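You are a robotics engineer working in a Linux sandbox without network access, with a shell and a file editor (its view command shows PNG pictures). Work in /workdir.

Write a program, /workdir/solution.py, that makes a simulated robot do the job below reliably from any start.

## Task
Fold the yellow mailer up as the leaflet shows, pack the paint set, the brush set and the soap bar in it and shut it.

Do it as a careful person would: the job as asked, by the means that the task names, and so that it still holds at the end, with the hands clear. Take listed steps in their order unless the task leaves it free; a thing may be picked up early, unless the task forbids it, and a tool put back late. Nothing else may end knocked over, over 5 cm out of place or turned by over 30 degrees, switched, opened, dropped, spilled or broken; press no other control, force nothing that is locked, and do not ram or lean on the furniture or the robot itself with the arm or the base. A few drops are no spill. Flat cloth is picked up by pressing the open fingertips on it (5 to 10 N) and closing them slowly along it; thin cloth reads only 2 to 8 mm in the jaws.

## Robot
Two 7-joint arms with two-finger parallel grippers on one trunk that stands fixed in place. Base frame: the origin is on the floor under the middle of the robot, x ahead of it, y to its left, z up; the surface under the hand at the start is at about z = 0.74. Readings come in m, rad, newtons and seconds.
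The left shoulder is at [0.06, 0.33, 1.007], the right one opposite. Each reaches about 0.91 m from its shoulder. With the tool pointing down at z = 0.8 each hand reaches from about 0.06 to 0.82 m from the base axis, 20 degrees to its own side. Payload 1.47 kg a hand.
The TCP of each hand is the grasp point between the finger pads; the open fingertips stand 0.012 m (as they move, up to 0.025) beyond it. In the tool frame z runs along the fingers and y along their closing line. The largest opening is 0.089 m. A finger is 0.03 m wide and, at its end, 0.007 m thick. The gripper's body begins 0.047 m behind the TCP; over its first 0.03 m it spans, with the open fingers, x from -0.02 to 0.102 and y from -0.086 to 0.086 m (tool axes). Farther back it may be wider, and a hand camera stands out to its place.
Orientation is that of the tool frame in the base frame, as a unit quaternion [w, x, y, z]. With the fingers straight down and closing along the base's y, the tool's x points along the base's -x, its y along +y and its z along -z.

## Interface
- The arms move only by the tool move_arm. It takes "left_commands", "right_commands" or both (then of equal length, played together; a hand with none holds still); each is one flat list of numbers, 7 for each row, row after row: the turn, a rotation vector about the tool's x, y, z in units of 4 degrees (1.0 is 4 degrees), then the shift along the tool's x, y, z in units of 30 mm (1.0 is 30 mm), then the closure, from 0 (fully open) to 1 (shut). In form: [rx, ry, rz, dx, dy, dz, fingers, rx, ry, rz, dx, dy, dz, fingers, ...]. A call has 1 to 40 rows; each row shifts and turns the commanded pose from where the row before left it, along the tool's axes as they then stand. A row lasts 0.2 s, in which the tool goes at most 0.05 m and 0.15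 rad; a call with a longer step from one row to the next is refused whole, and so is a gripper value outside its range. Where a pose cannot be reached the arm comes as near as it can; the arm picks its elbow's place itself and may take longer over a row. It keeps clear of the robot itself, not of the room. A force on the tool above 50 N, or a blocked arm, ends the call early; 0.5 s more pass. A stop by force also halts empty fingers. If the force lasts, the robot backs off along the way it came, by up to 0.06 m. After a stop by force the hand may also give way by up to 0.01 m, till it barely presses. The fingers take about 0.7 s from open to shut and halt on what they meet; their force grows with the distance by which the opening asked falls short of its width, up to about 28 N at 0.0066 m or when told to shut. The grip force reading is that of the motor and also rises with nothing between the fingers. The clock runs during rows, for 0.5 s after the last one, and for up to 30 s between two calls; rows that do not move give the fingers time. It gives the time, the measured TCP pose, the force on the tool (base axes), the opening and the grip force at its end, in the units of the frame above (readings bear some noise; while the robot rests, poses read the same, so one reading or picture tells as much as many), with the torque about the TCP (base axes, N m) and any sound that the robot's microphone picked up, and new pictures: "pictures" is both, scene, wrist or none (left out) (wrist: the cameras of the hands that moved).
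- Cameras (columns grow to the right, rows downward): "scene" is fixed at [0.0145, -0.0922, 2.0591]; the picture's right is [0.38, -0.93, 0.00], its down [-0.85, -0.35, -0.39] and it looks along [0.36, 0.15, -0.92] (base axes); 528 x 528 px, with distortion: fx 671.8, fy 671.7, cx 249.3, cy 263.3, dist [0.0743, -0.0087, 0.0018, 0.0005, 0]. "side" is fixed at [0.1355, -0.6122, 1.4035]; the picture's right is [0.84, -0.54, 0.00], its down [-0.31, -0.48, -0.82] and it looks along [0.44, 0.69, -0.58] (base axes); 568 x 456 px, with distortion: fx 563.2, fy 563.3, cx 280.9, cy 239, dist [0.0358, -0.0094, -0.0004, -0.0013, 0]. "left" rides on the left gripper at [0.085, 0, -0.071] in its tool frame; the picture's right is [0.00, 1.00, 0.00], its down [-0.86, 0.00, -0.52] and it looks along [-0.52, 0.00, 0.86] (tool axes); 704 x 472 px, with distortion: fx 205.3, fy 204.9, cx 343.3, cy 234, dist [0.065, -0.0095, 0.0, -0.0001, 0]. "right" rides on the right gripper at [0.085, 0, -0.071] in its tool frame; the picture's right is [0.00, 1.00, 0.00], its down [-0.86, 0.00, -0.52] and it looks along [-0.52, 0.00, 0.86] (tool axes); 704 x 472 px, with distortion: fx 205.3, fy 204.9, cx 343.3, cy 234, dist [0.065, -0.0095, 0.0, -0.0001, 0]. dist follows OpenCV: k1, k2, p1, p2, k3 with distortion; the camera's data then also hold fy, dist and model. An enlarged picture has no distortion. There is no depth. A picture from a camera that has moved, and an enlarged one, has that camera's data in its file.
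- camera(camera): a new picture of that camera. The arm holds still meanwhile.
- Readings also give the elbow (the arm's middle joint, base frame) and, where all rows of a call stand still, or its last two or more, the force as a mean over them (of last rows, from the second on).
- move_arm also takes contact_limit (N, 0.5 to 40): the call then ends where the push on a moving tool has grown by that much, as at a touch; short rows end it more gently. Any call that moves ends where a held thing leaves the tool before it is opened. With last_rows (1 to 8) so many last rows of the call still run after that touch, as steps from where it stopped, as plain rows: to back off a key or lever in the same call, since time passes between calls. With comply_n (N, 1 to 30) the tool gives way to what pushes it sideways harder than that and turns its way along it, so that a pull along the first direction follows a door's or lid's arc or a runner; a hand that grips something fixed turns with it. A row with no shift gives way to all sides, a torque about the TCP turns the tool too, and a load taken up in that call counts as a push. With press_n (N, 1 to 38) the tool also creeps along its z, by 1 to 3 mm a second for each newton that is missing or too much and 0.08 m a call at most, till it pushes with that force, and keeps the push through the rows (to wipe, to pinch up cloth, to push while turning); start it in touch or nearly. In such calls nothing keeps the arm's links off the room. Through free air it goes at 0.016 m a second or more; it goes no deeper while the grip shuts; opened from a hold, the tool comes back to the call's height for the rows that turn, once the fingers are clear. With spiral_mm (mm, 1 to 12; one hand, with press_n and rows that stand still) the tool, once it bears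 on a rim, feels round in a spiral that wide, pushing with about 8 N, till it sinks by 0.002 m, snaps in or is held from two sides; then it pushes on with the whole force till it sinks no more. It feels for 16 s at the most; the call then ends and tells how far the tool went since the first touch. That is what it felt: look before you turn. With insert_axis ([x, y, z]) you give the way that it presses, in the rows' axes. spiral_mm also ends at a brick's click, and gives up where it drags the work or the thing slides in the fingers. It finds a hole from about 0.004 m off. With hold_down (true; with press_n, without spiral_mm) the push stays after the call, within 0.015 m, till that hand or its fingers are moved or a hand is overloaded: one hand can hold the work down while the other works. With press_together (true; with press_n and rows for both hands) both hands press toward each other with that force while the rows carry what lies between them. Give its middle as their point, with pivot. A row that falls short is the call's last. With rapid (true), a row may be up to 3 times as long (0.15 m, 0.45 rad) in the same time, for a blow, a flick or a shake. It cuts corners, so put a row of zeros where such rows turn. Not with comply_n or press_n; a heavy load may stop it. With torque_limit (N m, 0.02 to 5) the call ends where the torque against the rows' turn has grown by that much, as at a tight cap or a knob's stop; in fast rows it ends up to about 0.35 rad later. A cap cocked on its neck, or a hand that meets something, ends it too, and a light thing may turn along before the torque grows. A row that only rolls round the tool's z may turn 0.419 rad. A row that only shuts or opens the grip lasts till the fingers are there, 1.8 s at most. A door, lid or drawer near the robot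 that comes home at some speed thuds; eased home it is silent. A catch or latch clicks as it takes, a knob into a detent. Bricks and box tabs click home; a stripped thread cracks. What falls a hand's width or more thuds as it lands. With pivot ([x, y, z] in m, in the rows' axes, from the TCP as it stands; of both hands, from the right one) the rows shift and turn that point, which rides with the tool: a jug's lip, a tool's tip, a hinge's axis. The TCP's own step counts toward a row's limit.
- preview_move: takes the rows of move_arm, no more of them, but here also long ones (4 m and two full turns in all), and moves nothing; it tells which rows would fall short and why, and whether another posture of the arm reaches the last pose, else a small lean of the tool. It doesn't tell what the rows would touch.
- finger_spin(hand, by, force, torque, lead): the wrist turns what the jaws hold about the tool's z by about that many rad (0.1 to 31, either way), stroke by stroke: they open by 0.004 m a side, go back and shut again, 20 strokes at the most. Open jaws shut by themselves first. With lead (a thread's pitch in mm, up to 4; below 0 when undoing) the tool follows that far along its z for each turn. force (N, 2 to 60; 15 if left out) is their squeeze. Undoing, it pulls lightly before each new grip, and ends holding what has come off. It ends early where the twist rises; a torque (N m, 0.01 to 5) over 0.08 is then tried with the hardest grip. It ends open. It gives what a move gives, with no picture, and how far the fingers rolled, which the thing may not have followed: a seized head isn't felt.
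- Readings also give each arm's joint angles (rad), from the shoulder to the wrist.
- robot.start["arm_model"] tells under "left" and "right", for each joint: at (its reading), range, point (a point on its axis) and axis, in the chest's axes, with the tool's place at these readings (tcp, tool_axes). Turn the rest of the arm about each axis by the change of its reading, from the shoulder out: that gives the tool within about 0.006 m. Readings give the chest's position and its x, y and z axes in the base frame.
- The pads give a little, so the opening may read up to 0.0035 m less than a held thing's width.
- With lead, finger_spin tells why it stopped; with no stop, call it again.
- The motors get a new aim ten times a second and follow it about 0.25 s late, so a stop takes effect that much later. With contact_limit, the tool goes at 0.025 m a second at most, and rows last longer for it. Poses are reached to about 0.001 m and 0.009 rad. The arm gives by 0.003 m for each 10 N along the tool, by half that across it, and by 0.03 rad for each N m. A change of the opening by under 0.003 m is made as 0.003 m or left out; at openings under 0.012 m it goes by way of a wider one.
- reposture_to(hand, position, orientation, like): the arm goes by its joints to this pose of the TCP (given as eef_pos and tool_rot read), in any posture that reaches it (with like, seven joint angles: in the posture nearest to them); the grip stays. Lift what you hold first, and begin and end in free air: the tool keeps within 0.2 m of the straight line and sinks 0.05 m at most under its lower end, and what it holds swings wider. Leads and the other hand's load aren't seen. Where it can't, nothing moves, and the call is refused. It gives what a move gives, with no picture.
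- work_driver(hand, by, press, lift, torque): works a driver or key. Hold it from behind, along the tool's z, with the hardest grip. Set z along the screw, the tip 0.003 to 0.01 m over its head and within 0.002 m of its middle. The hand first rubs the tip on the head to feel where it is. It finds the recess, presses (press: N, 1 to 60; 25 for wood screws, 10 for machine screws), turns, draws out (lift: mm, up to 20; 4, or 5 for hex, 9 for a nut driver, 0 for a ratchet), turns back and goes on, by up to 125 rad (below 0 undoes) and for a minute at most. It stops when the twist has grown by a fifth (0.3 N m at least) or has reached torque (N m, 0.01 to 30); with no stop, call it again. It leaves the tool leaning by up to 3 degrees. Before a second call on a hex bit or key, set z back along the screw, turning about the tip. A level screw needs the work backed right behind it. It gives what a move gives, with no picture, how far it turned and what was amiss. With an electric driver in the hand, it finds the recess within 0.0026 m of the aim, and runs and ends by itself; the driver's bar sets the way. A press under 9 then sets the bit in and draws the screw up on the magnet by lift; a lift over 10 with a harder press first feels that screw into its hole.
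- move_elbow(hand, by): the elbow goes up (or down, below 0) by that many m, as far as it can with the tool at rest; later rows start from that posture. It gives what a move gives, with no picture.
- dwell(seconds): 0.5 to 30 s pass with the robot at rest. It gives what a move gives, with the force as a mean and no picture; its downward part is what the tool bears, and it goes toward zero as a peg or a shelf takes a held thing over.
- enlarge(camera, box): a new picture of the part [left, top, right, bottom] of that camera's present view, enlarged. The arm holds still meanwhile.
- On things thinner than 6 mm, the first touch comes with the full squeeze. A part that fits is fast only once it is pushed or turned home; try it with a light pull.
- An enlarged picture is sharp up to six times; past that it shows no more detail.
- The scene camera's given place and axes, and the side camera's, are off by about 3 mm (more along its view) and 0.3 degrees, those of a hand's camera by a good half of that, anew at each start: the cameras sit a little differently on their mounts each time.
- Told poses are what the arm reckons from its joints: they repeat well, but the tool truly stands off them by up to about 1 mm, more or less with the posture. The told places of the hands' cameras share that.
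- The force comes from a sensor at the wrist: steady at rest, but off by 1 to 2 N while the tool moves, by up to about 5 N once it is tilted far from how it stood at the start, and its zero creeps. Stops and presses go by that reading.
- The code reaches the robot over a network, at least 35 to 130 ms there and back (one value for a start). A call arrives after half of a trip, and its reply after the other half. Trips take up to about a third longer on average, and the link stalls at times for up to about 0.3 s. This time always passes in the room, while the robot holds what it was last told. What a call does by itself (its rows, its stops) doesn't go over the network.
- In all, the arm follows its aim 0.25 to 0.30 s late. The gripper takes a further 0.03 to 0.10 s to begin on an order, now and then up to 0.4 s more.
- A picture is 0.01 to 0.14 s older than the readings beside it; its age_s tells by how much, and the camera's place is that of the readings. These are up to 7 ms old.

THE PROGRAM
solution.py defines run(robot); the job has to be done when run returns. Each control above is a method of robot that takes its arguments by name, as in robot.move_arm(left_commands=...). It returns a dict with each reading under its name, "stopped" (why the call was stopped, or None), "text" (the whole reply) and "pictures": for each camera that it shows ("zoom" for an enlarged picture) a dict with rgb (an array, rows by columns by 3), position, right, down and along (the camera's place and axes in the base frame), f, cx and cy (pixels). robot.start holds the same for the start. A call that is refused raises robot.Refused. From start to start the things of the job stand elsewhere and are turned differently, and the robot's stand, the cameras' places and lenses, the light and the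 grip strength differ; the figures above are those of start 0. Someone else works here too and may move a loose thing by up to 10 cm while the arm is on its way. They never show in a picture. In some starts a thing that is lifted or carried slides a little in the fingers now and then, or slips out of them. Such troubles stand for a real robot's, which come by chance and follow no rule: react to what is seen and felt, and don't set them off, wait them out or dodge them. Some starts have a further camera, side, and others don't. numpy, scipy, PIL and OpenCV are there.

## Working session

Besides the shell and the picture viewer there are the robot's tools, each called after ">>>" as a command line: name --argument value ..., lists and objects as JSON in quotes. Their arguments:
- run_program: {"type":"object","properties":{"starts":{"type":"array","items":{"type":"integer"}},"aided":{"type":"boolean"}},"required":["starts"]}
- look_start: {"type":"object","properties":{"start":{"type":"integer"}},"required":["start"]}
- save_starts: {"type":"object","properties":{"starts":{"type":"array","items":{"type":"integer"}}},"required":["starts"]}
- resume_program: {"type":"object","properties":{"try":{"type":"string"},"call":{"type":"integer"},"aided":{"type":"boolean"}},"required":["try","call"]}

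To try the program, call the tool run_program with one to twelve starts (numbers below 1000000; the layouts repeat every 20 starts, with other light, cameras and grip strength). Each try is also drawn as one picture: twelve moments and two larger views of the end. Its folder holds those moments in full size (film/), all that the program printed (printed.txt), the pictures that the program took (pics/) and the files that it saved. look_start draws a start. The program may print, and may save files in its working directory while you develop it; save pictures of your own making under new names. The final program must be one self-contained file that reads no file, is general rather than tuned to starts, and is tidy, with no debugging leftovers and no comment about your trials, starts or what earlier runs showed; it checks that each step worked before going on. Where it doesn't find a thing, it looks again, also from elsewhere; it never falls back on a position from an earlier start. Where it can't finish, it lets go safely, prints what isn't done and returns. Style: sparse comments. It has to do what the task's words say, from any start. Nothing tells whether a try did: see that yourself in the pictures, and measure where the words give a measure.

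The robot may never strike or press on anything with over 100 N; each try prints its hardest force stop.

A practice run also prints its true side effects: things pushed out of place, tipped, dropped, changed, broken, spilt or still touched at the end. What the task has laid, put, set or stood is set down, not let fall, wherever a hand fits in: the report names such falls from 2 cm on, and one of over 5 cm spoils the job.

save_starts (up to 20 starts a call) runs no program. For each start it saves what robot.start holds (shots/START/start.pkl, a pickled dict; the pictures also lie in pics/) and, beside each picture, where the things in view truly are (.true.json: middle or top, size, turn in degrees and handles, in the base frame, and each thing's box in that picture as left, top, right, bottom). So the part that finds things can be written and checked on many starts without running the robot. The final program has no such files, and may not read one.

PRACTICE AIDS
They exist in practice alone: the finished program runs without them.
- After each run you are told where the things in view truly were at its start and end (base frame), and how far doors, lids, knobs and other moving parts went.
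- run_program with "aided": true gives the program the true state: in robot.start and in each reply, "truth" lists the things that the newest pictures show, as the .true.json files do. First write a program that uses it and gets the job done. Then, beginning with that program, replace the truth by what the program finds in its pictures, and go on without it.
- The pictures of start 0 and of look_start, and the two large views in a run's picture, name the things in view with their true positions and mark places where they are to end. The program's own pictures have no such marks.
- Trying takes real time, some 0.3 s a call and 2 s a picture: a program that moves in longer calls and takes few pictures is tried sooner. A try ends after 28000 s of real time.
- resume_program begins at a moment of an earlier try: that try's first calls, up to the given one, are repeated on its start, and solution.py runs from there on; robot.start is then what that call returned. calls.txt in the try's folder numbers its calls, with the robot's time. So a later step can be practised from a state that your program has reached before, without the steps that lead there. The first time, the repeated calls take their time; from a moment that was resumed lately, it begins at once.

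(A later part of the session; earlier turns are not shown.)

>>> resume_program --try "079_start86" --call 396 --aided true

```text
start 86: the program ran to its end; ended at 922 s after 78 calls; force stops 0; side effects: none; picture: runs/089_start86/film.png
truly, at the start (base frame, m): yellow mailer middle [0.494, -0.164, 0.741], turned 3.0 degrees; paint set middle [0.519, 0.212, 0.749], turned 34.0 degrees; yellow mailer inside top [0.494, -0.16, 0.743], turned 3.0 degrees; brush set middle [0.481, -0.538, 0.748], turned -144.0 degrees; soap bar middle [0.384, 0.183, 0.749], turned -144.0 degrees; yellow mailer tuck flap middle [0.48, 0.108, 0.741], turned to -0.0 degrees (shut 90.0, open 0.0); yellow mailer lid middle [0.484, 0.02, 0.741], turned to -0.0 degrees (shut 90.0, open 0.0); yellow mailer left lid wing middle [0.379, 0.016, 0.741], turned to 0.0 degrees (shut 90.0, open 0.0); yellow mailer right lid wing middle [0.59, 0.027, 0.741], turned to 0.0 degrees (shut 90.0, open 0.0); yellow mailer front wall middle [0.499, -0.256, 0.741], turned to 0.0 degrees (shut 90.0, open 0.0); yellow mailer left front ear middle [0.382, -0.262, 0.741], turned to -0.0 degrees (shut 90.0, open 0.0); yellow mailer back wall middle [0.489, -0.071, 0.741], turned to -0.0 degrees (shut 90.0, open 0.0); yellow mailer left back ear middle [0.372, -0.078, 0.741], turned to 0.0 degrees (shut 90.0, open 0.0); yellow mailer right front ear middle [0.616, -0.249, 0.741], turned to -0.0 degrees (shut 90.0, open 0.0); yellow mailer right back ear middle [0.606, -0.066, 0.741], turned to 0.0 degrees (shut 90.0, open 0.0); yellow mailer left outer wall middle [0.369, -0.17, 0.741], turned to -0.0 degrees (shut 90.0, open 0.0)
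truly, at the end (base frame, m): yellow mailer middle [0.527, 0.0, 0.741], turned -89.0 degrees; paint set middle [0.526, 0.019, 0.752], turned -179.0 degrees; yellow mailer inside top [0.531, 0.0, 0.743], turned -89.0 degrees; brush set middle [0.514, 0.001, 0.769], turned 91.0 degrees; soap bar middle [0.521, -0.049, 0.752], turned 0.0 degrees; yellow mailer left wall top middle [0.526, 0.09, 0.804], turned to 92.9 degrees (shut 90.0, open 0.0); yellow mailer right wall top middle [0.529, -0.09, 0.804], turned to 93.0 degrees (shut 90.0, open 0.0); yellow mailer left front ear middle [0.492, 0.09, 0.772], turned to 89.5 degrees (shut 90.0, open 0.0); yellow mailer right front ear middle [0.494, -0.091, 0.772], turned to 89.5 degrees (shut 90.0, open 0.0); yellow mailer left outer wall middle [0.526, 0.093, 0.773], turned to 89.6 degrees (shut 90.0, open 0.0); yellow mailer right outer wall middle [0.529, -0.094, 0.773], turned to 89.6 degrees (shut 90.0, open 0.0); yellow mailer left lid wing middle [0.526, 0.082, 0.779], turned to 89.0 degrees (shut 90.0, open 0.0); yellow mailer left inner wall middle [0.526, 0.086, 0.773], turned to 86.5 degrees (shut 90.0, open 0.0); yellow mailer right lid wing middle [0.529, -0.082, 0.779], turned to 89.0 degrees (shut 90.0, open 0.0); yellow mailer right inner wall middle [0.529, -0.086, 0.773], turned to 86.3 degrees (shut 90.0, open 0.0); yellow mailer left back ear middle [0.56, 0.091, 0.771], turned to 89.6 degrees (shut 90.0, open 0.0)
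truly, parts that move: yellow mailer tuck flap turns from 90 (shut) to 0 (open) degrees: -0 at the start, -0 to 117.1 on the way, 89.1 at the end; yellow mailer lid turns from 90 (shut) to 0 (open) degrees: -0 at the start, -1.5 to 90.6 on the way, 90.5 at the end; yellow mailer left lid wing turns from 90 (shut) to 0 (open) degrees: 0 at the start, -0.9 to 93.8 on the way, 89 at the end; yellow mailer right lid wing turns from 90 (shut) to 0 (open) degrees: 0 at the start, 0 to 94.1 on the way, 89 at the end; yellow mailer front wall turns from 90 (shut) to 0 (open) degrees: 0 at the start, 0 to 133.8 on the way, 89.2 at the end; yellow mailer left front ear turns from 90 (shut) to 0 (open) degrees: -0 at the start, -0 to 148.7 on the way, 89.5 at the end; yellow mailer back wall turns from 90 (shut) to 0 (open) degrees: -0 at the start, -0 to 136.2 on the way, 91.1 at the end; yellow mailer left back ear turns from 90 (shut) to 0 (open) degrees: 0 at the start, -1.4 to 151.5 on the way, 89.6 at the end
== done 78 mishaps []
```

```bash
cd /workdir; cat runs/089_start86/log.txt
```

```text
  look #3 0.93 [523.9  -2.9   0. ] err [ 1.9 -0.9  0. ]  li:86/90 lt:93 ri:86/90 rt:93
  look #6 0.94 [524.3  -2.6   0. ] err [ 2.3 -0.6  0. ]  li:86/90 lt:93 ri:86/90 rt:93
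== 10 ('fold_wings', ()) #6 t755 51:20
  look #11 0.95 [524.3  -1.4   0.2] err [2.3 0.6 0.2]  li:86/90 lt:93 rt:93
 #16 l q [ 1.46  0.34 -0.57  2.55 -2.11  0.99  3.04]
 #16 r q [ 1.43  0.32 -0.55  2.56 -2.14  1.    3.05]
 #18 l q [ 1.46  0.34 -0.56  2.56 -2.11  1.    3.04]
 #18 r q [ 1.42  0.32 -0.54  2.57 -2.13  1.    3.04]
 #19 l q [ 1.54  0.2  -0.51  2.67 -1.99  1.09  2.97]
 #19 r q [ 1.5   0.19 -0.48  2.68 -2.01  1.09  2.97]
 #21 reposture left [ 0.1 -0.3 -0.5  2.3  0.4  1.4  1.1]
 #23 reposture right [ 0.1 -0.3 -0.5  2.3  0.4  1.4  1.1]
  look #26 0.80 [528.7   0.1   0.8] err [ 1.7  1.1 -0.2]  li:86/90 lt:93 ri:86/90 rt:93
== 11 ('shut_lid', ()) #26 t815 53:02
  look #30 0.91 [528.4  -1.4   0.5] err [ 1.4 -0.4 -0.5]  lid:45 ri:86/90 rt:93
 #35 t825 r [ 528.7 -105.    61. ] e[ 5.2  0.3 11.5] a0.7 F[-0.7 -0.4 15.5] g89.1 
 #36 t826 r [ 527.8 -104.9   60.9] e[ 5.6  0.4 13. ] a1.0 F[-0.8  0.2 18.3] g89.7 
   crease #43 l [-48.   59.7 127.7] g3.2 F[-1.5  0.   0.7] r [  -1.9 -103.4   60.7] g89.7 F[-1.7  0.2 17.3] [527.   0.   1.] lfe:89.5 li:86.4 lw:87.8 lt:92.9 rbe:89.7 rfe:89.7 ri:86.3 rw:88.5 ro:90.1 rt:93.0 tuck:86.1 
   crease #47 l [-54.6  60.  145.5] g3.2 F[ 0.2 -0.5 -0.5] r [  -1.9 -103.4   60.7] g89.7 F[-1.5  0.2 17.5] [527.   0.   1.] lw:87.8 lid:44.8 rw:88.3 tuck:51.9 
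   crease #51 l [-52.4  59.8 149.6] g3.2 F[ 0.9  0.1 -0.2] r [  -1.8 -103.3   60.7] g89.7 F[-1.4  0.4 17.5] [527.   0.   1.] lw:87.5 lid:42.3 rw:88.1 tuck:52.2 
  look #57 0.89 [528.6  -1.2   0.5] err [ 1.6 -1.2 -0.5]  lid:42 ri:86/90 rt:93 tuck:50
   down #61 l [-28.7  48.  138.3] g65.5 F[-0.1 -0.1 -0.1] r [  -2.1 -103.5   60.6] g90.1 F[-2.1  0.  17.8] [527.   0.   1.] lw:87.7 lid:43.7 rw:88.3 tuck:51.3 
   tuck #64 l [-16.7  47.5 123.2] g38.4 F[-3.5  0.6  2.8] r [  -2.1 -103.5   60.6] g90.1 F[-1.7 -0.1 17.4] [527.   0.   1.] lw:87.8 lid:45.9 rw:88.3 tuck:117.1 
   in #67 l [-39.9  48.   82.8] g40.1 F[-1.6 -0.4  0. ] r [  -2.1 -103.2   60.6] g90.1 F[-1.3  0.8 17. ] [527.   0.   1.] lw:88.6 lid:71.6 rw:88.9 tuck:102.3 
   shut #70 l [-57.3  47.   58.9] g66.3 F[-0.2  0.6  2.7] r [  -2.1 -103.3   60.4] g90.1 F[-1.3  0.9 17.3] [527.   0.   1.] lid:90.2 rw:89.1 tuck:89.5 
  look #78 0.94 [529.3   0.2   1. ] err [ 2.3  0.2 -0. ]  li:86/90 lt:93 ri:86/90 rt:93
== done 78 mishaps []
```

```bash
cd /workdir && ls && wc -l src/*.py && cat mkfinal && cat mk
```

```text
__pycache__
dev
mk
mkfinal
pics
runs
shots
solution.py
src
start0
state_ears.pkl
  291 src/core.py
   98 src/dev.py
  172 src/fold.py
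  670 src/job.py
   26 src/main.py
  313 src/sight.py
 1570 total
#!/usr/bin/env python3
import re, py_compile, sys
parts = [open(f'/workdir/src/{n}.py').read() for n in ('core', 'fold', 'sight', 'job', 'main')]
s = ''.join(parts)
s = s.replace('    def log(self, hands, stopped):\n        pass\n\n', '')
s = ''.join(l for l in s.splitlines(True) if not re.match(r'\s*(self\.note\(|self\.log\(|self\.share = )', l))
out = sys.argv[1] if len(sys.argv) > 1 else '/workdir/solution.py'
open(out, 'w').write(s)
compile(s, out, 'exec')
assert not re.search(r'\bnote\b|\bTR\b|truth|open\(', s)
names = re.findall(r'^\s*def (\w+)|^(\w+) = |^class (\w+)', s, re.M)
for n in (''.join(t) for t in names):
    if not n.startswith('__') and len(re.findall(r'\b' + n + r'\b', s)) < 2: print('unused', n)
print(len(s.splitlines()), 'lines')
#!/bin/bash
cd /workdir; cat src/core.py src/fold.py src/sight.py src/job.py src/main.py src/dev.py - > solution.py; python3 -m py_compile solution.py
```

```bash
cd /workdir && cat src/job.py
```

```text
class Worker(Arms):
    """Moves and looks, with poses given in the mailer's frame."""

    def __init__(self, robot):
        super().__init__(robot)
        self.sight = Sight()
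        self.box, self.loose, self.views = None, {}, []
        self.folds = dict.fromkeys(self.sight.mailer.panels, 0)

    def shoot(self, names=CAMERAS):
        return [self.sight.view(name, self.call("camera", camera=name)["pictures"][name]) for name in names]

    def expect(self, folds, spread=12):
        self.folds.update(folds)
        self.loose.update(dict.fromkeys(folds, spread))

    def look(self, options=({},)):
        """Finds the mailer; the options are other ways in which it may be folded."""
        self.views = self.shoot()
        loose = {**self.loose, **{name: 8 for folds in options for name in folds}}
        found = self.sight.follow(self.views, self.box, [{**self.folds, **folds} for folds in options], loose)
        need(found, "the mailer isn't seen as it should be")
        (self.box, self.folds), self.loose = found, {}

    def look_around(self, options=({},)):
        """Finds the mailer with the hands parked or, failing that, from above it."""
        with suppress(Trouble):
            return self.look(options)
        for hand, side in SIDE.items():
            self.travel(hand, Pose([480, 190 * side, HIGH + 30], aim(-Z, side * Y), OPEN))
        self.look(options)
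        for hand in SIDE:
            self.park(hand)

    def move(self, hand, path, **how):
        path = path if isinstance(path, list) else [path]
        return self.go(**{hand: [self.box @ p for p in path]}, **how)

    def approach(self, hand, pose, by=25, height=HIGH, speed=60):
        self.travel(hand, (self.box @ pose).back(by), height)
        self.move(hand, pose, speed=speed)

    def hover(self, hand, pose, height=HIGH):
        """Goes to a pose near the loose mailer and makes sure that it still stands there."""
        for _ in range(4):
            before = self.box
            self.travel(hand, before @ pose, height)
            self.look()
            if apart(before, self.box) < 15:
                return self.move(hand, pose)
        raise Trouble("the mailer keeps moving")

    def pinch(self, hand, pose, what):
        self.move(hand, pose.opened(0), rest=4)
        need(1.5 < self.gap(hand) < 5, f"the {what} isn't in the {hand} hand")
        self.holding.add(hand)

    def leave(self, hand, by=60, gap=None):
        self.holding.discard(hand)
        if gap is not None:
            self.go(**{hand: self.aimed[hand].opened(gap)}, rest=1)
        self.go(**{hand: self.aimed[hand].back(by)}, speed=120)

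    def park(self, hand):
        self.travel(hand, resting(hand))
        if np.abs(np.subtract(self.last[hand + "_joint angles"], REST)).max() > 0.5:
            self.unwind(hand)

    def press(self, hand, force, pull=None):
        """Presses down; with pull, it also draws toward the robot with that force."""
        for _ in range(4):
            felt = self.force(hand)
            missing = vec(0 if pull is None else pull - felt[0], 0, max(0, force - felt[2]))
            if np.linalg.norm(missing) > 3:
                self.go(**{hand: self.aimed[hand].moved(-missing / (2, 2, 2.8))}, speed=20, rest=1)

    def let_go(self):
        """Frees the hands after a mishap: what is carried is set down, and the hand that holds the mailer down leaves last."""
        for hand in sorted(SIDE, key=lambda hand: (self.force(hand)[2] > 6, hand in self.holding, self.aimed[hand].p[2])):
            carrying = self.holding == {hand} and self.gap(hand) > 1.5 and self.last[hand + "_grip_force"] > 4
            self.holding.discard(hand)
            drop = self.aimed[hand].p[2] - (0 if self.gap(hand) > 20 else 40)
            with suppress(Trouble):
                if carrying and drop > 0:
                    self.go(**{hand: self.aimed[hand].moved(-Z * drop)}, speed=25, options={"contact_limit": 4})
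                if self.aimed[hand].p[2] < HIGH - 20:
                    self.leave(hand, 80, min(OPEN, self.gap(hand) + 16) if self.gap(hand) > 1 else None)
        for hand in SIDE:
            with suppress(Trouble):
                self.park(hand)

    def attempt(self, step, arguments, options):
        """Does a step; after a mishap it looks at what has become of the mailer and tries again."""
        for tries in range(7):
            try:
                if tries:
                    self.expect({name: angle for name, angle in self.folds.items() if angle > 10}, 8)
                    self.look_around([{}] + options)
                getattr(self, step)(*arguments)
                return True
            except Trouble as trouble:
                print(f"{step.replace('_', ' ')}: {trouble}")
                self.let_go()
        return False


class Packer(Worker):
    """Finds the table and the things to pack, and carries them."""

    def survey(self):
        first = [self.sight.view(name, self.robot.start["pictures"][name]) for name in CAMERAS]
        found = self.sight.follow(first, None, [self.folds], {})
        self.box = found[0] if found else None
        for hand in SIDE:
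            self.park(hand)
        self.look_around()
        self.sight.correct(first, self.sight.drift)
        views = self.views + first
        self.edge = self.sight.front_edge(views)
        need(self.edge, "the table's edge isn't seen")
        self.ground = grid((550, 0), (450, 750), 5)
        bare = np.any([view.above(view.table, self.ground) for view in views], 0) & (self.ground[..., 0] > self.edge)
        self.bare = cv2.medianBlur(bare.astype(np.uint8), 5) > 0
        self.brink = flat(max(self.edge + 82, 323), 0, 0)
        self.bench = flat(np.clip(520, self.edge + 95, self.edge + 300), 0, 0)
        self.midway = flat(min(self.bench.p[0], self.edge + 135), 0, 0)
        self.items, self.packed = {name: self.sight.item(views, name) for name in ITEMS}, {}
        for name in ITEMS:
            self.items[name] = self.items[name] or self.seek(name)

    def inside(self, place):
        return (np.abs(self.box.inverse() @ place.p)[:2] < (62, 93)).all()

    def check_items(self):
        """Takes the items' places from the last look; one that lies outside the mailer counts as not packed."""
        for name in ITEMS:
            seen = self.sight.item(self.views, name)
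            if seen and (name in self.items or not self.inside(seen)):
                self.items[name] = seen

    def find(self, views, name, near=None):
        """An item's place: on the table, in the mailer, or on another item."""
        seen = self.sight.item(views, name, near.p[:2], (200, 200)) if near else self.sight.item(views, name)
        newest = {view.name: view for view in self.views + views}.values()
        loose = {other: place for other, place in self.items.items() if place and other != name}
        if not seen and near and not self.inside(near):
            seen = self.sight.piled(views, name, near.p * (1, 1, 0), loose)
        if not seen or self.inside(seen):
            packed = {other: self.box @ place for other, place in self.packed.items() if other != name}
            seen = self.sight.piled(newest, name, self.box @ (Z * slot(name, "left").p), packed) or seen
        for place in loose.values():
            seen = seen or self.sight.piled(newest, name, place.p * (1, 1, 0), loose)
        return seen

    def seek(self, name):
        self.views = self.shoot()
        spot = self.find(self.views, name)
        lookouts = [Pose([x, y, HIGH], aim(-Z, X), OPEN) for x, y in ((420, 400), (420, -400), (600, 300), (600, -300))]
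        if self.folds["back"] > 45:
            lookouts.insert(0, self.box @ Pose([-15, 10, 100], aim(-Z, -X), 60))
        for pose in lookouts:
            if spot is None:
                hand = "left" if pose.p[1] > -200 else "right"
                self.travel(hand, pose)
                spot = self.find(self.shoot(["scene", hand]), name)
                self.park(hand)
        need(spot, f"the {name} isn't seen")
        return spot

    def patch(self, *shapes):
        """The cells of the table's map that lie within the hulls of some sets of points."""
        cells = np.zeros(self.bare.shape, np.uint8)
        for points in shapes:
            corners = np.rint((points - self.ground[0, 0])[:, 1::-1] / 5).astype(np.int32)
            cv2.fillConvexPoly(cells, cv2.convexHull(corners), 1)
        return cells > 0

    def footprint(self, name, margin):
        half = vec(*ITEMS[name][:2], 0) / 2 + margin
        return self.patch(self.items[name] @ (half * [(1, 1, 0), (1, -1, 0), (-1, -1, 0), (-1, 1, 0)]))

    def work_area(self, dragging):
        shapes = [[(place.p[0] + u, v, 0) for place in (self.midway, self.bench) for u in (-130, 190) for v in (-335, 335)]]
        if dragging:
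            places = [between(self.box, self.brink, t) for t in np.linspace(0, 1, 8)] + [self.midway]
            shapes += [place @ (self.sight.mailer.points * 1.05) for place in places]
        return self.patch(*map(np.array, shapes))

    def item_grip(self, name):
        """The hand for an item, the item's frame with x toward the camera, the grip in it and a sideways lean."""
        spot, (_, width, height) = self.items[name], ITEMS[name]
        hand = "left" if spot.p[1] > 0 else "right"
        gap = width + (13 if self.inside(spot) else 24)
        choices = []
        for place in (spot, spot @ flat(0, 0, 180)):
            twist = abs(wrap(place.heading - bearing(spot.p - SHOULDER[hand])))
            camera = place @ (X * 110)
            crowded = camera[0] > self.edge + 470 and abs(camera[1]) < 400 or self.inside(spot) and camera[0] > self.box.p[0] + 30
            for pitch in range(-30, 31, 5):
                for roll in range(-8, 9, 4):
                    tip = max(height - 9, 3 + 16 * sin(abs(pitch)) + 45 * sin(abs(roll)))
                    grip, lean = Pose(Z * tip, turn(Y, pitch) @ aim(-Z, X), gap), about(Z * tip, X, roll)
                    if np.linalg.norm(wrist_from_shoulder(hand, place @ lean @ grip)) < REACH:
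                        cost = abs(pitch) + 3 * abs(roll) + twist / 100 + 500 * (twist > 160) + 100 * crowded
                        choices.append((cost, len(choices), place, grip, lean))
        need(choices, f"the {name} is out of reach")
        return hand, *min(choices)[2:]

    def take(self, name):
        """Lifts an item a little; returns the hand and its grip in the item's frame."""
        width = ITEMS[name][1]
        for _ in range(6):
            hand, place, grip, lean = self.item_grip(name)
            self.reach(hand, (place @ lean @ grip).back(70))
            seen = self.find(self.shoot([hand]), name, place)
            if seen is None:
                self.park(hand)
                self.items[name] = self.seek(name)
                continue
            self.items[name] = seen
            if np.linalg.norm(seen.p - place.p) > 25 or abs(wrap(seen.heading - place.heading, 180)) > 15:
                continue
            if self.inside(seen) and (np.abs(self.box.inverse() @ seen.p - slot(name, hand).p)[:2] > (18, 9)).any():
                self.centre(hand, name)
                continue
            pose = Pose(seen.p, turn(Z, place.heading + wrap(seen.heading - place.heading, 180))) @ lean @ grip
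            self.go(**{hand: pose.back(28)}, speed=70)
            self.go(**{hand: pose}, speed=25, options={"contact_limit": 8})
            self.go(**{hand: self.aimed[hand].opened(width - 3)}, rest=4)
            self.go(**{hand: self.aimed[hand].moved(Z * 30)}, speed=80, rest=1)
            if self.carries(hand, name):
                self.holding.add(hand)
                return hand, grip.opened(width - 3)
            self.note("missed", hand)
            self.leave(hand, 60, grip.gap)
        raise Trouble(f"the {name} couldn't be picked up")

    def reach(self, hand, pose):
        """Goes to a pose over an item; over the mailer the hand comes down in front of the lid."""
        if self.inside(pose) and not self.inside(self.aimed[hand]):
            self.travel(hand, Pose(self.box @ vec(-25, 0, 110), pose.R, pose.gap))
        self.travel(hand, pose, 0 if self.inside(pose) else HIGH)

    def centre(self, hand, name):
        """Drags an item that has fallen into the mailer by its top to where the jaws fit round it."""
        spot, holder = self.box.inverse() @ self.items[name], OTHER[hand]
        way = self.box.R @ (slot(name, hand).p - spot.p) * (1, 1, 0)
        self.approach(holder, rim_hold(SIDE[holder]), 30, speed=25)
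        self.press(holder, 16)
        top = Pose(spot.p + Z * 12, aim(-Z, -X), 0)
        self.move(hand, top.back(65), rest=2)
        self.move(hand, top, speed=25, options={"contact_limit": 3})
        pressed = self.aimed[hand].back(-1)
        self.go(**{hand: [pressed, pressed.moved(way)]}, speed=25, rest=1)
        self.note("centred", hand, holder)
        self.leave(hand, 70)
        self.leave(holder, 40)
        self.park(holder)
        self.items[name] = self.items[name].moved(way)

    def carries(self, hand, name):
        return abs(self.gap(hand) - ITEMS[name][1]) < 2 and self.last[hand + "_grip_force"] > 4

    def set_down(self, hand, name, pose):
        self.go(**{hand: pose.moved(Z * 12)}, speed=80)
        for force in (3, 6):
            self.go(**{hand: pose.moved(-Z * 3)}, speed=12, options={"contact_limit": force})
            need(self.carries(hand, name), f"the {name} has left the hand")
            if self.pose(hand).p[2] < pose.p[2] + 4:
                break
        need(self.pose(hand).p[2] < pose.p[2] + 9, f"the {name} doesn't go all the way down")
        self.note("down " + name, hand)
        self.leave(hand, 30, ITEMS[name][1] + 6)

    def handy(self, hand):
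        """The cells of the table's map on a hand's side that it reaches with ease."""
        away = np.linalg.norm((self.ground - SHOULDER[hand])[..., :2], axis=2)
        return (np.abs(away - 450) < 150) & (self.ground[..., 1] * SIDE[hand] > 0)

    def carry(self, hand, name, goal):
        """Carries an item low over the table, by a point that keeps it from passing over the others."""
        start = self.aimed[hand]
        others = [self.footprint(other, 0) for other in self.items if other != name]
        free = self.patch(self.ground[self.bare]) & ~np.any(others, 0)
        risk = np.maximum(0, ITEMS[name][0] / 2 + 25 - 5 * cv2.distanceTransform(free.astype(np.uint8), cv2.DIST_L2, 3))
        points = np.vstack([goal.p, self.ground[self.handy(hand) & self.bare & ~self.work_area(False)]]) * (1, 1, 0)
        cost = 30.0 * (np.arange(len(points)) > 0)
        for end in (start.p * (1, 1, 0), points[0]):
            cells = (np.linspace(end, points, 20) - self.ground[0, 0])[..., 1::-1] / 5
            cost += np.linalg.norm(points - end, axis=1) * (1 + View.read(risk, cells).mean(0) / 3)
        self.note(f"via {cost.argmin()} {points[cost.argmin()]} from {start.p} to {goal.p}")
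< truncated lines 294-379 >
...) < 4 + slack and abs(off[1]) < 15 + slack and abs(self.box.heading) < 3 + slack / 2

    def drag(self):
        """Slides and turns the blank toward the table's edge under the fingertips of both hands."""
        before, askew = self.box, wrap(self.box.heading, 90)
        twist = np.clip(-before.heading, -55 - askew, 55 - askew)
        goal = between(before, self.brink, -twist / before.heading if twist else 1)
        first = spots = drag_spots(round(before.heading / 90))
        touch = lambda places, z: {hand: [drag_touch(place @ spots[hand]).moved(Z * z) for place in places] for hand in SIDE}
        for hand, poses in touch([before], 40).items():
            self.travel(hand, poses[0])
        self.look()
        if apart(before, self.box) > 15 or self.in_the_way(True):
            return
        self.go(**touch([self.box], 6), speed=80)
        self.go(**touch([self.box], -4.5), speed=25, rest=1)
        for _ in range(5):
            # The fingertips slip a little, so a stroke must be short enough to keep them on the card.
            way = apart(self.box, goal) + 1
            places = [between(self.box, goal, t) for t in steps(0, min(1 + 2 / (way + 4), 120 / way), 40 / way)]
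            self.go(**touch(places, -4.5), speed=80, rest=1)
            self.note("dragged", *SIDE)
            self.box = places[-1]
            self.look()
            spots = {hand: self.box.inverse() @ self.aimed[hand].p for hand in SIDE}
            near = self.at_brink() if apart(goal, self.brink) < 1 else apart(self.box, goal) < 30
            if near or max(np.linalg.norm((spots[hand] - first[hand])[:2]) for hand in SIDE) > 35:
                break
        self.go(**{hand: self.aimed[hand].moved(Z * 60) for hand in SIDE}, speed=120)

    def bring_to_edge(self):
        """Brings the blank's front wall over the table's edge; the left hand ends up holding the blank down."""
        for _ in range(14):
            self.clear(True)
            if not self.at_brink():
                self.drag()
                for hand in SIDE:
                    self.park(hand)
                if not self.at_brink():
                    continue
            self.hover("left", blank_hold().moved(Z * 40))
            self.move("left", blank_hold().moved(Z * 6), speed=80)
            self.move("left", blank_hold().moved(-Z * 3.5), speed=25, rest=1)
            self.press("left", 18, 2)
            self.look()
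            if self.at_brink(4):
                return
            self.leave("left", 40)
        raise Trouble("the mailer can't be brought to the table's edge")

    def scoop_front(self):
        self.bring_to_edge()
        self.approach("right", scoop(0, -9), 40, 200, 80)
        self.move("right", scoop(0, 2), speed=25)
        self.move("right", [scoop(a, 2 if a <= 30 else 1) for a in steps(0, 65, 5)], speed=40)
        self.note("scooped", *SIDE)
        self.move("right", [front_grip(65, -42, gap=8), front_grip(65, -42)], speed=30, rest=2)
        self.leave("left", 40)
        self.pinch("right", front_grip(65, -42), "front wall")
        self.park("left")

    def raise_front(self):
        angle = max(65, self.folds["front"])
        if angle > 65:
            self.take_front("right", angle, self.box, 0)
        else:
            self.scoop_front()
        self.box = (self.midway if self.midway.p[0] < 450 else self.brink).moved(Z * 1.5)
        self.move("right", front_grip(angle, -42), speed=80)
        self.move("right", [front_grip(a, -42) for a in steps(angle, 136, 7)], speed=80)
        self.dwell(25)
        self.move("right", [front_grip(a, -42) for a in steps(136, 80, 7)], speed=80)
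        self.expect({"front": 80}, 3)
        self.look()

    def raise_back(self):
        if "right" not in self.holding:
            if self.folds["back"] > 68:
                return
            self.take_front("right", 80, self.midway, 0)
        grip = self.box.inverse() @ self.aimed["right"]
        carry = lambda a: self.box @ hung(a) @ about(FRONT, Y, -0.3 * a) @ grip
        self.go(right=[carry(a) for a in steps(0, 36, 4)], speed=120)
        self.approach("left", hung(36) @ back_grip(0, 50), 90, speed=80)
        self.pinch("left", hung(36) @ back_grip(0), "back wall")
        down = steps(36, 0, 3)
        self.go(right=[carry(a) for a in down], left=[self.box @ hung(a) @ back_grip(78 * (1 - a / 36)) for a in down], speed=100)
        self.leave("right", 60, 30)
        self.travel("right", self.box @ Pose([-60, -300, 200], aim(-Z, -Y)), 200)
        self.park("right")
        self.move("left", [pitched((a - 78) * 0.2) @ back_grip(a) for a in steps(78, 136, 6)], speed=100)
        self.dwell(25)
        self.move("left", [pitched(max(0, a - 90) * 0.25) @ back_grip(a) for a in steps(136, 88, 6)], speed=100)
        self.leave("left", 100, 40)
        self.park("left")
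        self.expect({"front": 80, "back": 78})
        self.look()
        need(self.folds["back"] > 68, "the back wall doesn't stay up")

    def take_front(self, hand, angle, place, lean=12):
        """Takes the mailer by its front wall and slides it to a place."""
        side = SIDE[hand]
        grip = front_grip(angle, 42 * side, lean=lean, gap=40, side=side)
        self.hover(hand, grip.back(60))
        self.move(hand, grip, speed=120)
        self.pinch(hand, grip, "front wall")
        self.box = place
        self.move(hand, grip.opened(0), speed=80)

    def fold_ears(self, hand):
        side, holder = SIDE[hand], OTHER[hand]
        self.clear()
        self.take_front(holder, 84, self.bench)
        for end, most in ((1, 157), (-1, 150)):
            self.approach(hand, ear_push(side, end, -20).moved(X * end * 7), 60, HIGH if end > 0 else 100, 100)
            self.move(hand, [ear_push(side, end, a) for a in steps(-20, most, 12)], speed=70, rest=10)
            eased = ear_push(side, end, most - 30)
            self.move(hand, [eased, eased.back(70)], speed=100)
        self.park(hand)
        self.leave(holder, 60, 30)
        self.park(holder)
        self.expect({hand + " front ear": 83, hand + " back ear": 83, "front": 80, "back": 73}, 10)
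        self.look()
        need(min(self.folds[f"{hand} {end} ear"] for end in ("front", "back")) > 68, f"the {hand} ears don't stay in")

    def crease_side(self, far):
        """Rolls the mailer onto a side flap, so that the flap stays off the table afterwards."""
        hand, side = OTHER[far], SIDE[far]
        self.take_front(hand, np.clip(self.folds["front"], 84, 88), self.bench)
        grip = self.box.inverse() @ self.aimed[hand]
        rolls = [about(vec(0, 93 * side, 0), -side * X, a).moved(-side * Y * a * 1.7) @ grip for a in np.linspace(0, 60, 9)]
        self.move(hand, rolls[1:], speed=120, rest=5)
        self.move(hand, rolls[-2:1:-1], speed=120)
        self.move(hand, grip, speed=25, options={"contact_limit": 12})
        self.leave(hand, 60, 30)
        self.expect({far + " outer": 27})

    def roll(self, hand, path):
        need(not self.move(hand, path, speed=40, options={"contact_limit": 11}), f"the {hand} inner wall is stuck")

    def press_ears(self, hand):
        """Pressing on the far ears holds the mailer and pulls the front and back walls upright."""
        self.travel(hand, self.box @ ear_press(SIDE[hand], 0).moved(Z * 5), 90)
        self.move(hand, [ear_press(SIDE[hand], t) for t in np.linspace(0, 1, 6)], speed=15)
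        self.press(hand, 14)
        need(self.force(hand)[2] > 5, f"the {hand} ears aren't held down")

    def lock_tabs(self, hand):
        """Swings the inner wall's tabs over their slots; rocking the eased jaws works them in."""
        side = SIDE[hand]
        self.roll(hand, [side_roll(side, 155), side_pinch(side, 33, -5)])
        self.note("low", hand, OTHER[hand])
        self.move(hand, [side_pinch(side, *s) for s in ((29, -4), (25, -2), (21, -1), (17, 0), (13, 0), (8, 0), (0, 0))], rest=3)
        self.note("pinched", hand, OTHER[hand])
        rocking = [side_jaws(side, (-7, height), lean, 14) for height, lean in ((8, -6), (8, -6), (5, -11), (5, -11), (5, -11), (3, -3))]
        for _ in range(3 if self.gap(hand) < 14 else 0):
            caught = self.clicks
            self.move(hand, rocking, spin=4, rest=1)
            self.note("swept", hand, OTHER[hand])
            if caught:
                break

    def roll_side(self, hand):
        side, holder = SIDE[hand], OTHER[hand]
        rolled = self.folds[hand + " top"] + self.folds[hand + " inner"] > 70
        bare_ears = self.folds[holder + " inner"] < 45
        self.clear()
        if self.folds[hand + " outer"] < 15:
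            self.crease_side(hand)
        self.hover(holder, floor_hold(-side).back(80), 100)
        if rolled and bare_ears:
            self.press_ears(holder)
        else:
            self.move(holder, floor_hold(-side).back(10), speed=80)
            self.move(holder, floor_hold(-side), speed=25)
            self.press(holder, 18)
        first = side_raise(side, 10).moved(side * Y * 30)
        if rolled:
            first = side_roll(side, 60).opened(OPEN).moved(side * Y * 60 * cos(self.folds[hand + " outer"]))
        self.go(**{hand: self.aimed[hand].opened(first.gap)})
        self.reposture(hand, self.box @ first.moved(Z * 150 + side * Y * 30), [-1.6, 1.3, 1.2, 2.45, -0.7, 0.7, -2.9])
        self.move(hand, first.moved(Z * 25))
        self.move(hand, [first] + [side_raise(side, a) for a in np.arange(10, 91, 10) if not rolled], speed=70)
        self.move(hand, [side_roll(side, a) for a in steps(50 if rolled else 0, 85, 10)], speed=40)
        if bare_ears and not rolled:
            self.press_ears(holder)
        self.note("held", hand, holder)
        self.roll(hand, [side_roll(side, a) for a in steps(85, 145, 10)])
        self.clicks, holding = 0, self.aimed[holder]
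        # Where the tabs don't catch, the mailer is set free to centre itself in the jaws.
        for lift in (0, 20, 0, 20, 0):
            self.go(**{holder: holding.moved(Z * lift)}, speed=20)
            self.lock_tabs(hand)
            if self.clicks:
                break
        self.move(hand, side_pinch(side, 32, 0, 12).moved(side * Y * 8), speed=30)
        self.leave(hand, 70)
        self.leave(holder, 70)
        if not self.clicks:
            self.check_side(hand)
        self.move(hand, [Pose([-4, 89 * side, z], DOWN, 0) for z in (82, 80, 78, 76, 66)], speed=30)
        self.press(hand, 27)
        self.note("seated", hand)
        need(self.clicks or self.pose(hand).p[2] < 66.4, f"the {hand} wall's tabs aren't in their slots")
        self.leave(hand, 50)
        self.park(holder)
        self.park(hand)
        self.check_side(hand)

    def check_side(self, hand):
        self.expect({name: angle for name, angle in self.folds.items() if "ear" in name}, 5)
        self.look([side_locked(hand), side_sprung(hand)])
        need(self.folds[hand + " outer"] > 80, f"the {hand} wall has sprung open")

    def fold_wings(self):
        lid = self.folds["lid"]
        grips = {hand: wing_grip(side, self.folds[hand + " wing"], lid, 50) for hand, side in SIDE.items()}
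        self.travel("right", self.box @ grips["right"].back(70))
        self.hover("left", grips["left"].back(70))
        self.move("right", grips["right"].back(70))
        self.go(**{hand: self.box @ grip for hand, grip in grips.items()}, speed=70)
        self.go(**{hand: self.aimed[hand].opened(0) for hand in SIDE}, rest=4)
        need(all(1.5 < self.gap(hand) < 5 for hand in SIDE), "the lid's wings aren't in the hands")
        states = lambda wing: [(wing + (94 - wing) * t, lid) for t in steps(0, 1, 0.085)] + [(94, a) for a in steps(lid, 64, 5)]
        self.go(**{hand: [self.box @ wing_grip(side, *s) for s in states(self.folds[hand + " wing"])] for hand, side in SIDE.items()}, speed=80)
        self.dwell(20)
        self.go(**{hand: self.aimed[hand].opened(16) for hand in SIDE}, rest=1)
        self.go(**{hand: self.aimed[hand].back(50) for hand in SIDE}, speed=80)
        for hand in SIDE:
            self.park(hand)
        self.expect({"lid": 37, "left wing": 87, "right wing": 87})
        self.look()
        need(min(self.folds[hand + " wing"] for hand in SIDE) > 75, "the lid's wings aren't in the mailer")

    def reopen_lid(self):
        """Lifts the lid by a tuck flap that has stayed outside."""
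        lid, fold = self.folds["lid"], self.folds["tuck"]
        self.approach("left", tuck_lift(lid, fold, 24), 70)
        self.pinch("left", tuck_lift(lid, fold), "tuck flap")
        self.move("left", [tuck_lift(a, fold) for a in steps(lid, 38, 6)], speed=60)
        self.note("lifted", "left")
        self.leave("left", 60, 30)
        self.park("left")
        self.expect({"lid": 44})
        self.look()
        need(self.folds["lid"] < 56, "the lid doesn't open again")

    def crease_tuck(self):
        """The lid is bent further down, too: if it sprang back, its wings would come to sit on the side walls."""
        state = vec(self.folds["lid"], self.folds["tuck"])
        self.approach("left", tuck_grip(*state, 70), 70, speed=100)
        self.pinch("left", tuck_grip(*state), "tuck flap")
        for goal, seconds in (((45, 87), 12), ((68 if state[0] < 42 else 45, 52), 6), ((43, 52), 1)):
            self.move("left", [tuck_grip(*(state + (goal - state) * t)) for t in steps(0, 1, 0.1)], speed=80)
            self.dwell(seconds)
            self.note("crease", "left")
            state = vec(*goal)
        self.leave("left", 60, 30)
        self.park("left")
        self.expect({"lid": 41, "tuck": 51})
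        self.look()
        need(self.folds["tuck"] > 35, "the tuck flap isn't creased")

    def insert_tuck(self):
        if self.folds["lid"] > 56:
            self.reopen_lid()
        self.crease_tuck()
        self.travel("left", self.box @ tuck_reach(15))
        self.move("left", [tuck_reach(a) for a in steps(15, 44, 8)], speed=60)
        self.note("down", "left")
        self.move("left", [tuck_jaws(44, a) for a in steps(55, 120, 5)], speed=40)
        self.note("tuck", "left")
        self.move("left", [tuck_in(a) for a in steps(44, 74, 2.5)], speed=30)
        self.note("in", "left")

    def shut_lid(self):
        self.hover("right", rim_hold(-1).back(30))
        self.move("right", rim_hold(-1), speed=25)
        self.press("right", 20, 2)
        if self.folds["tuck"] < 75:
            self.insert_tuck()
        else:
            self.travel("left", self.box @ lid_push(60))
        self.move("left", [lid_push(a) for a in np.linspace(80, 93, 4)], speed=30, rest=1)
        self.note("shut", "left")
        self.dwell(20)
        for hand in SIDE:
            self.leave(hand, 40)
            self.park(hand)
        self.expect({"lid": 90, "tuck": 89, "left wing": 89, "right wing": 89}, 8)
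        self.look([{}, {"lid": 60, "tuck": 60}, {"lid": 70, "tuck": 38}])
        need(self.folds["lid"] > 86 and self.folds["tuck"] > 75, "the lid doesn't stay shut")
```

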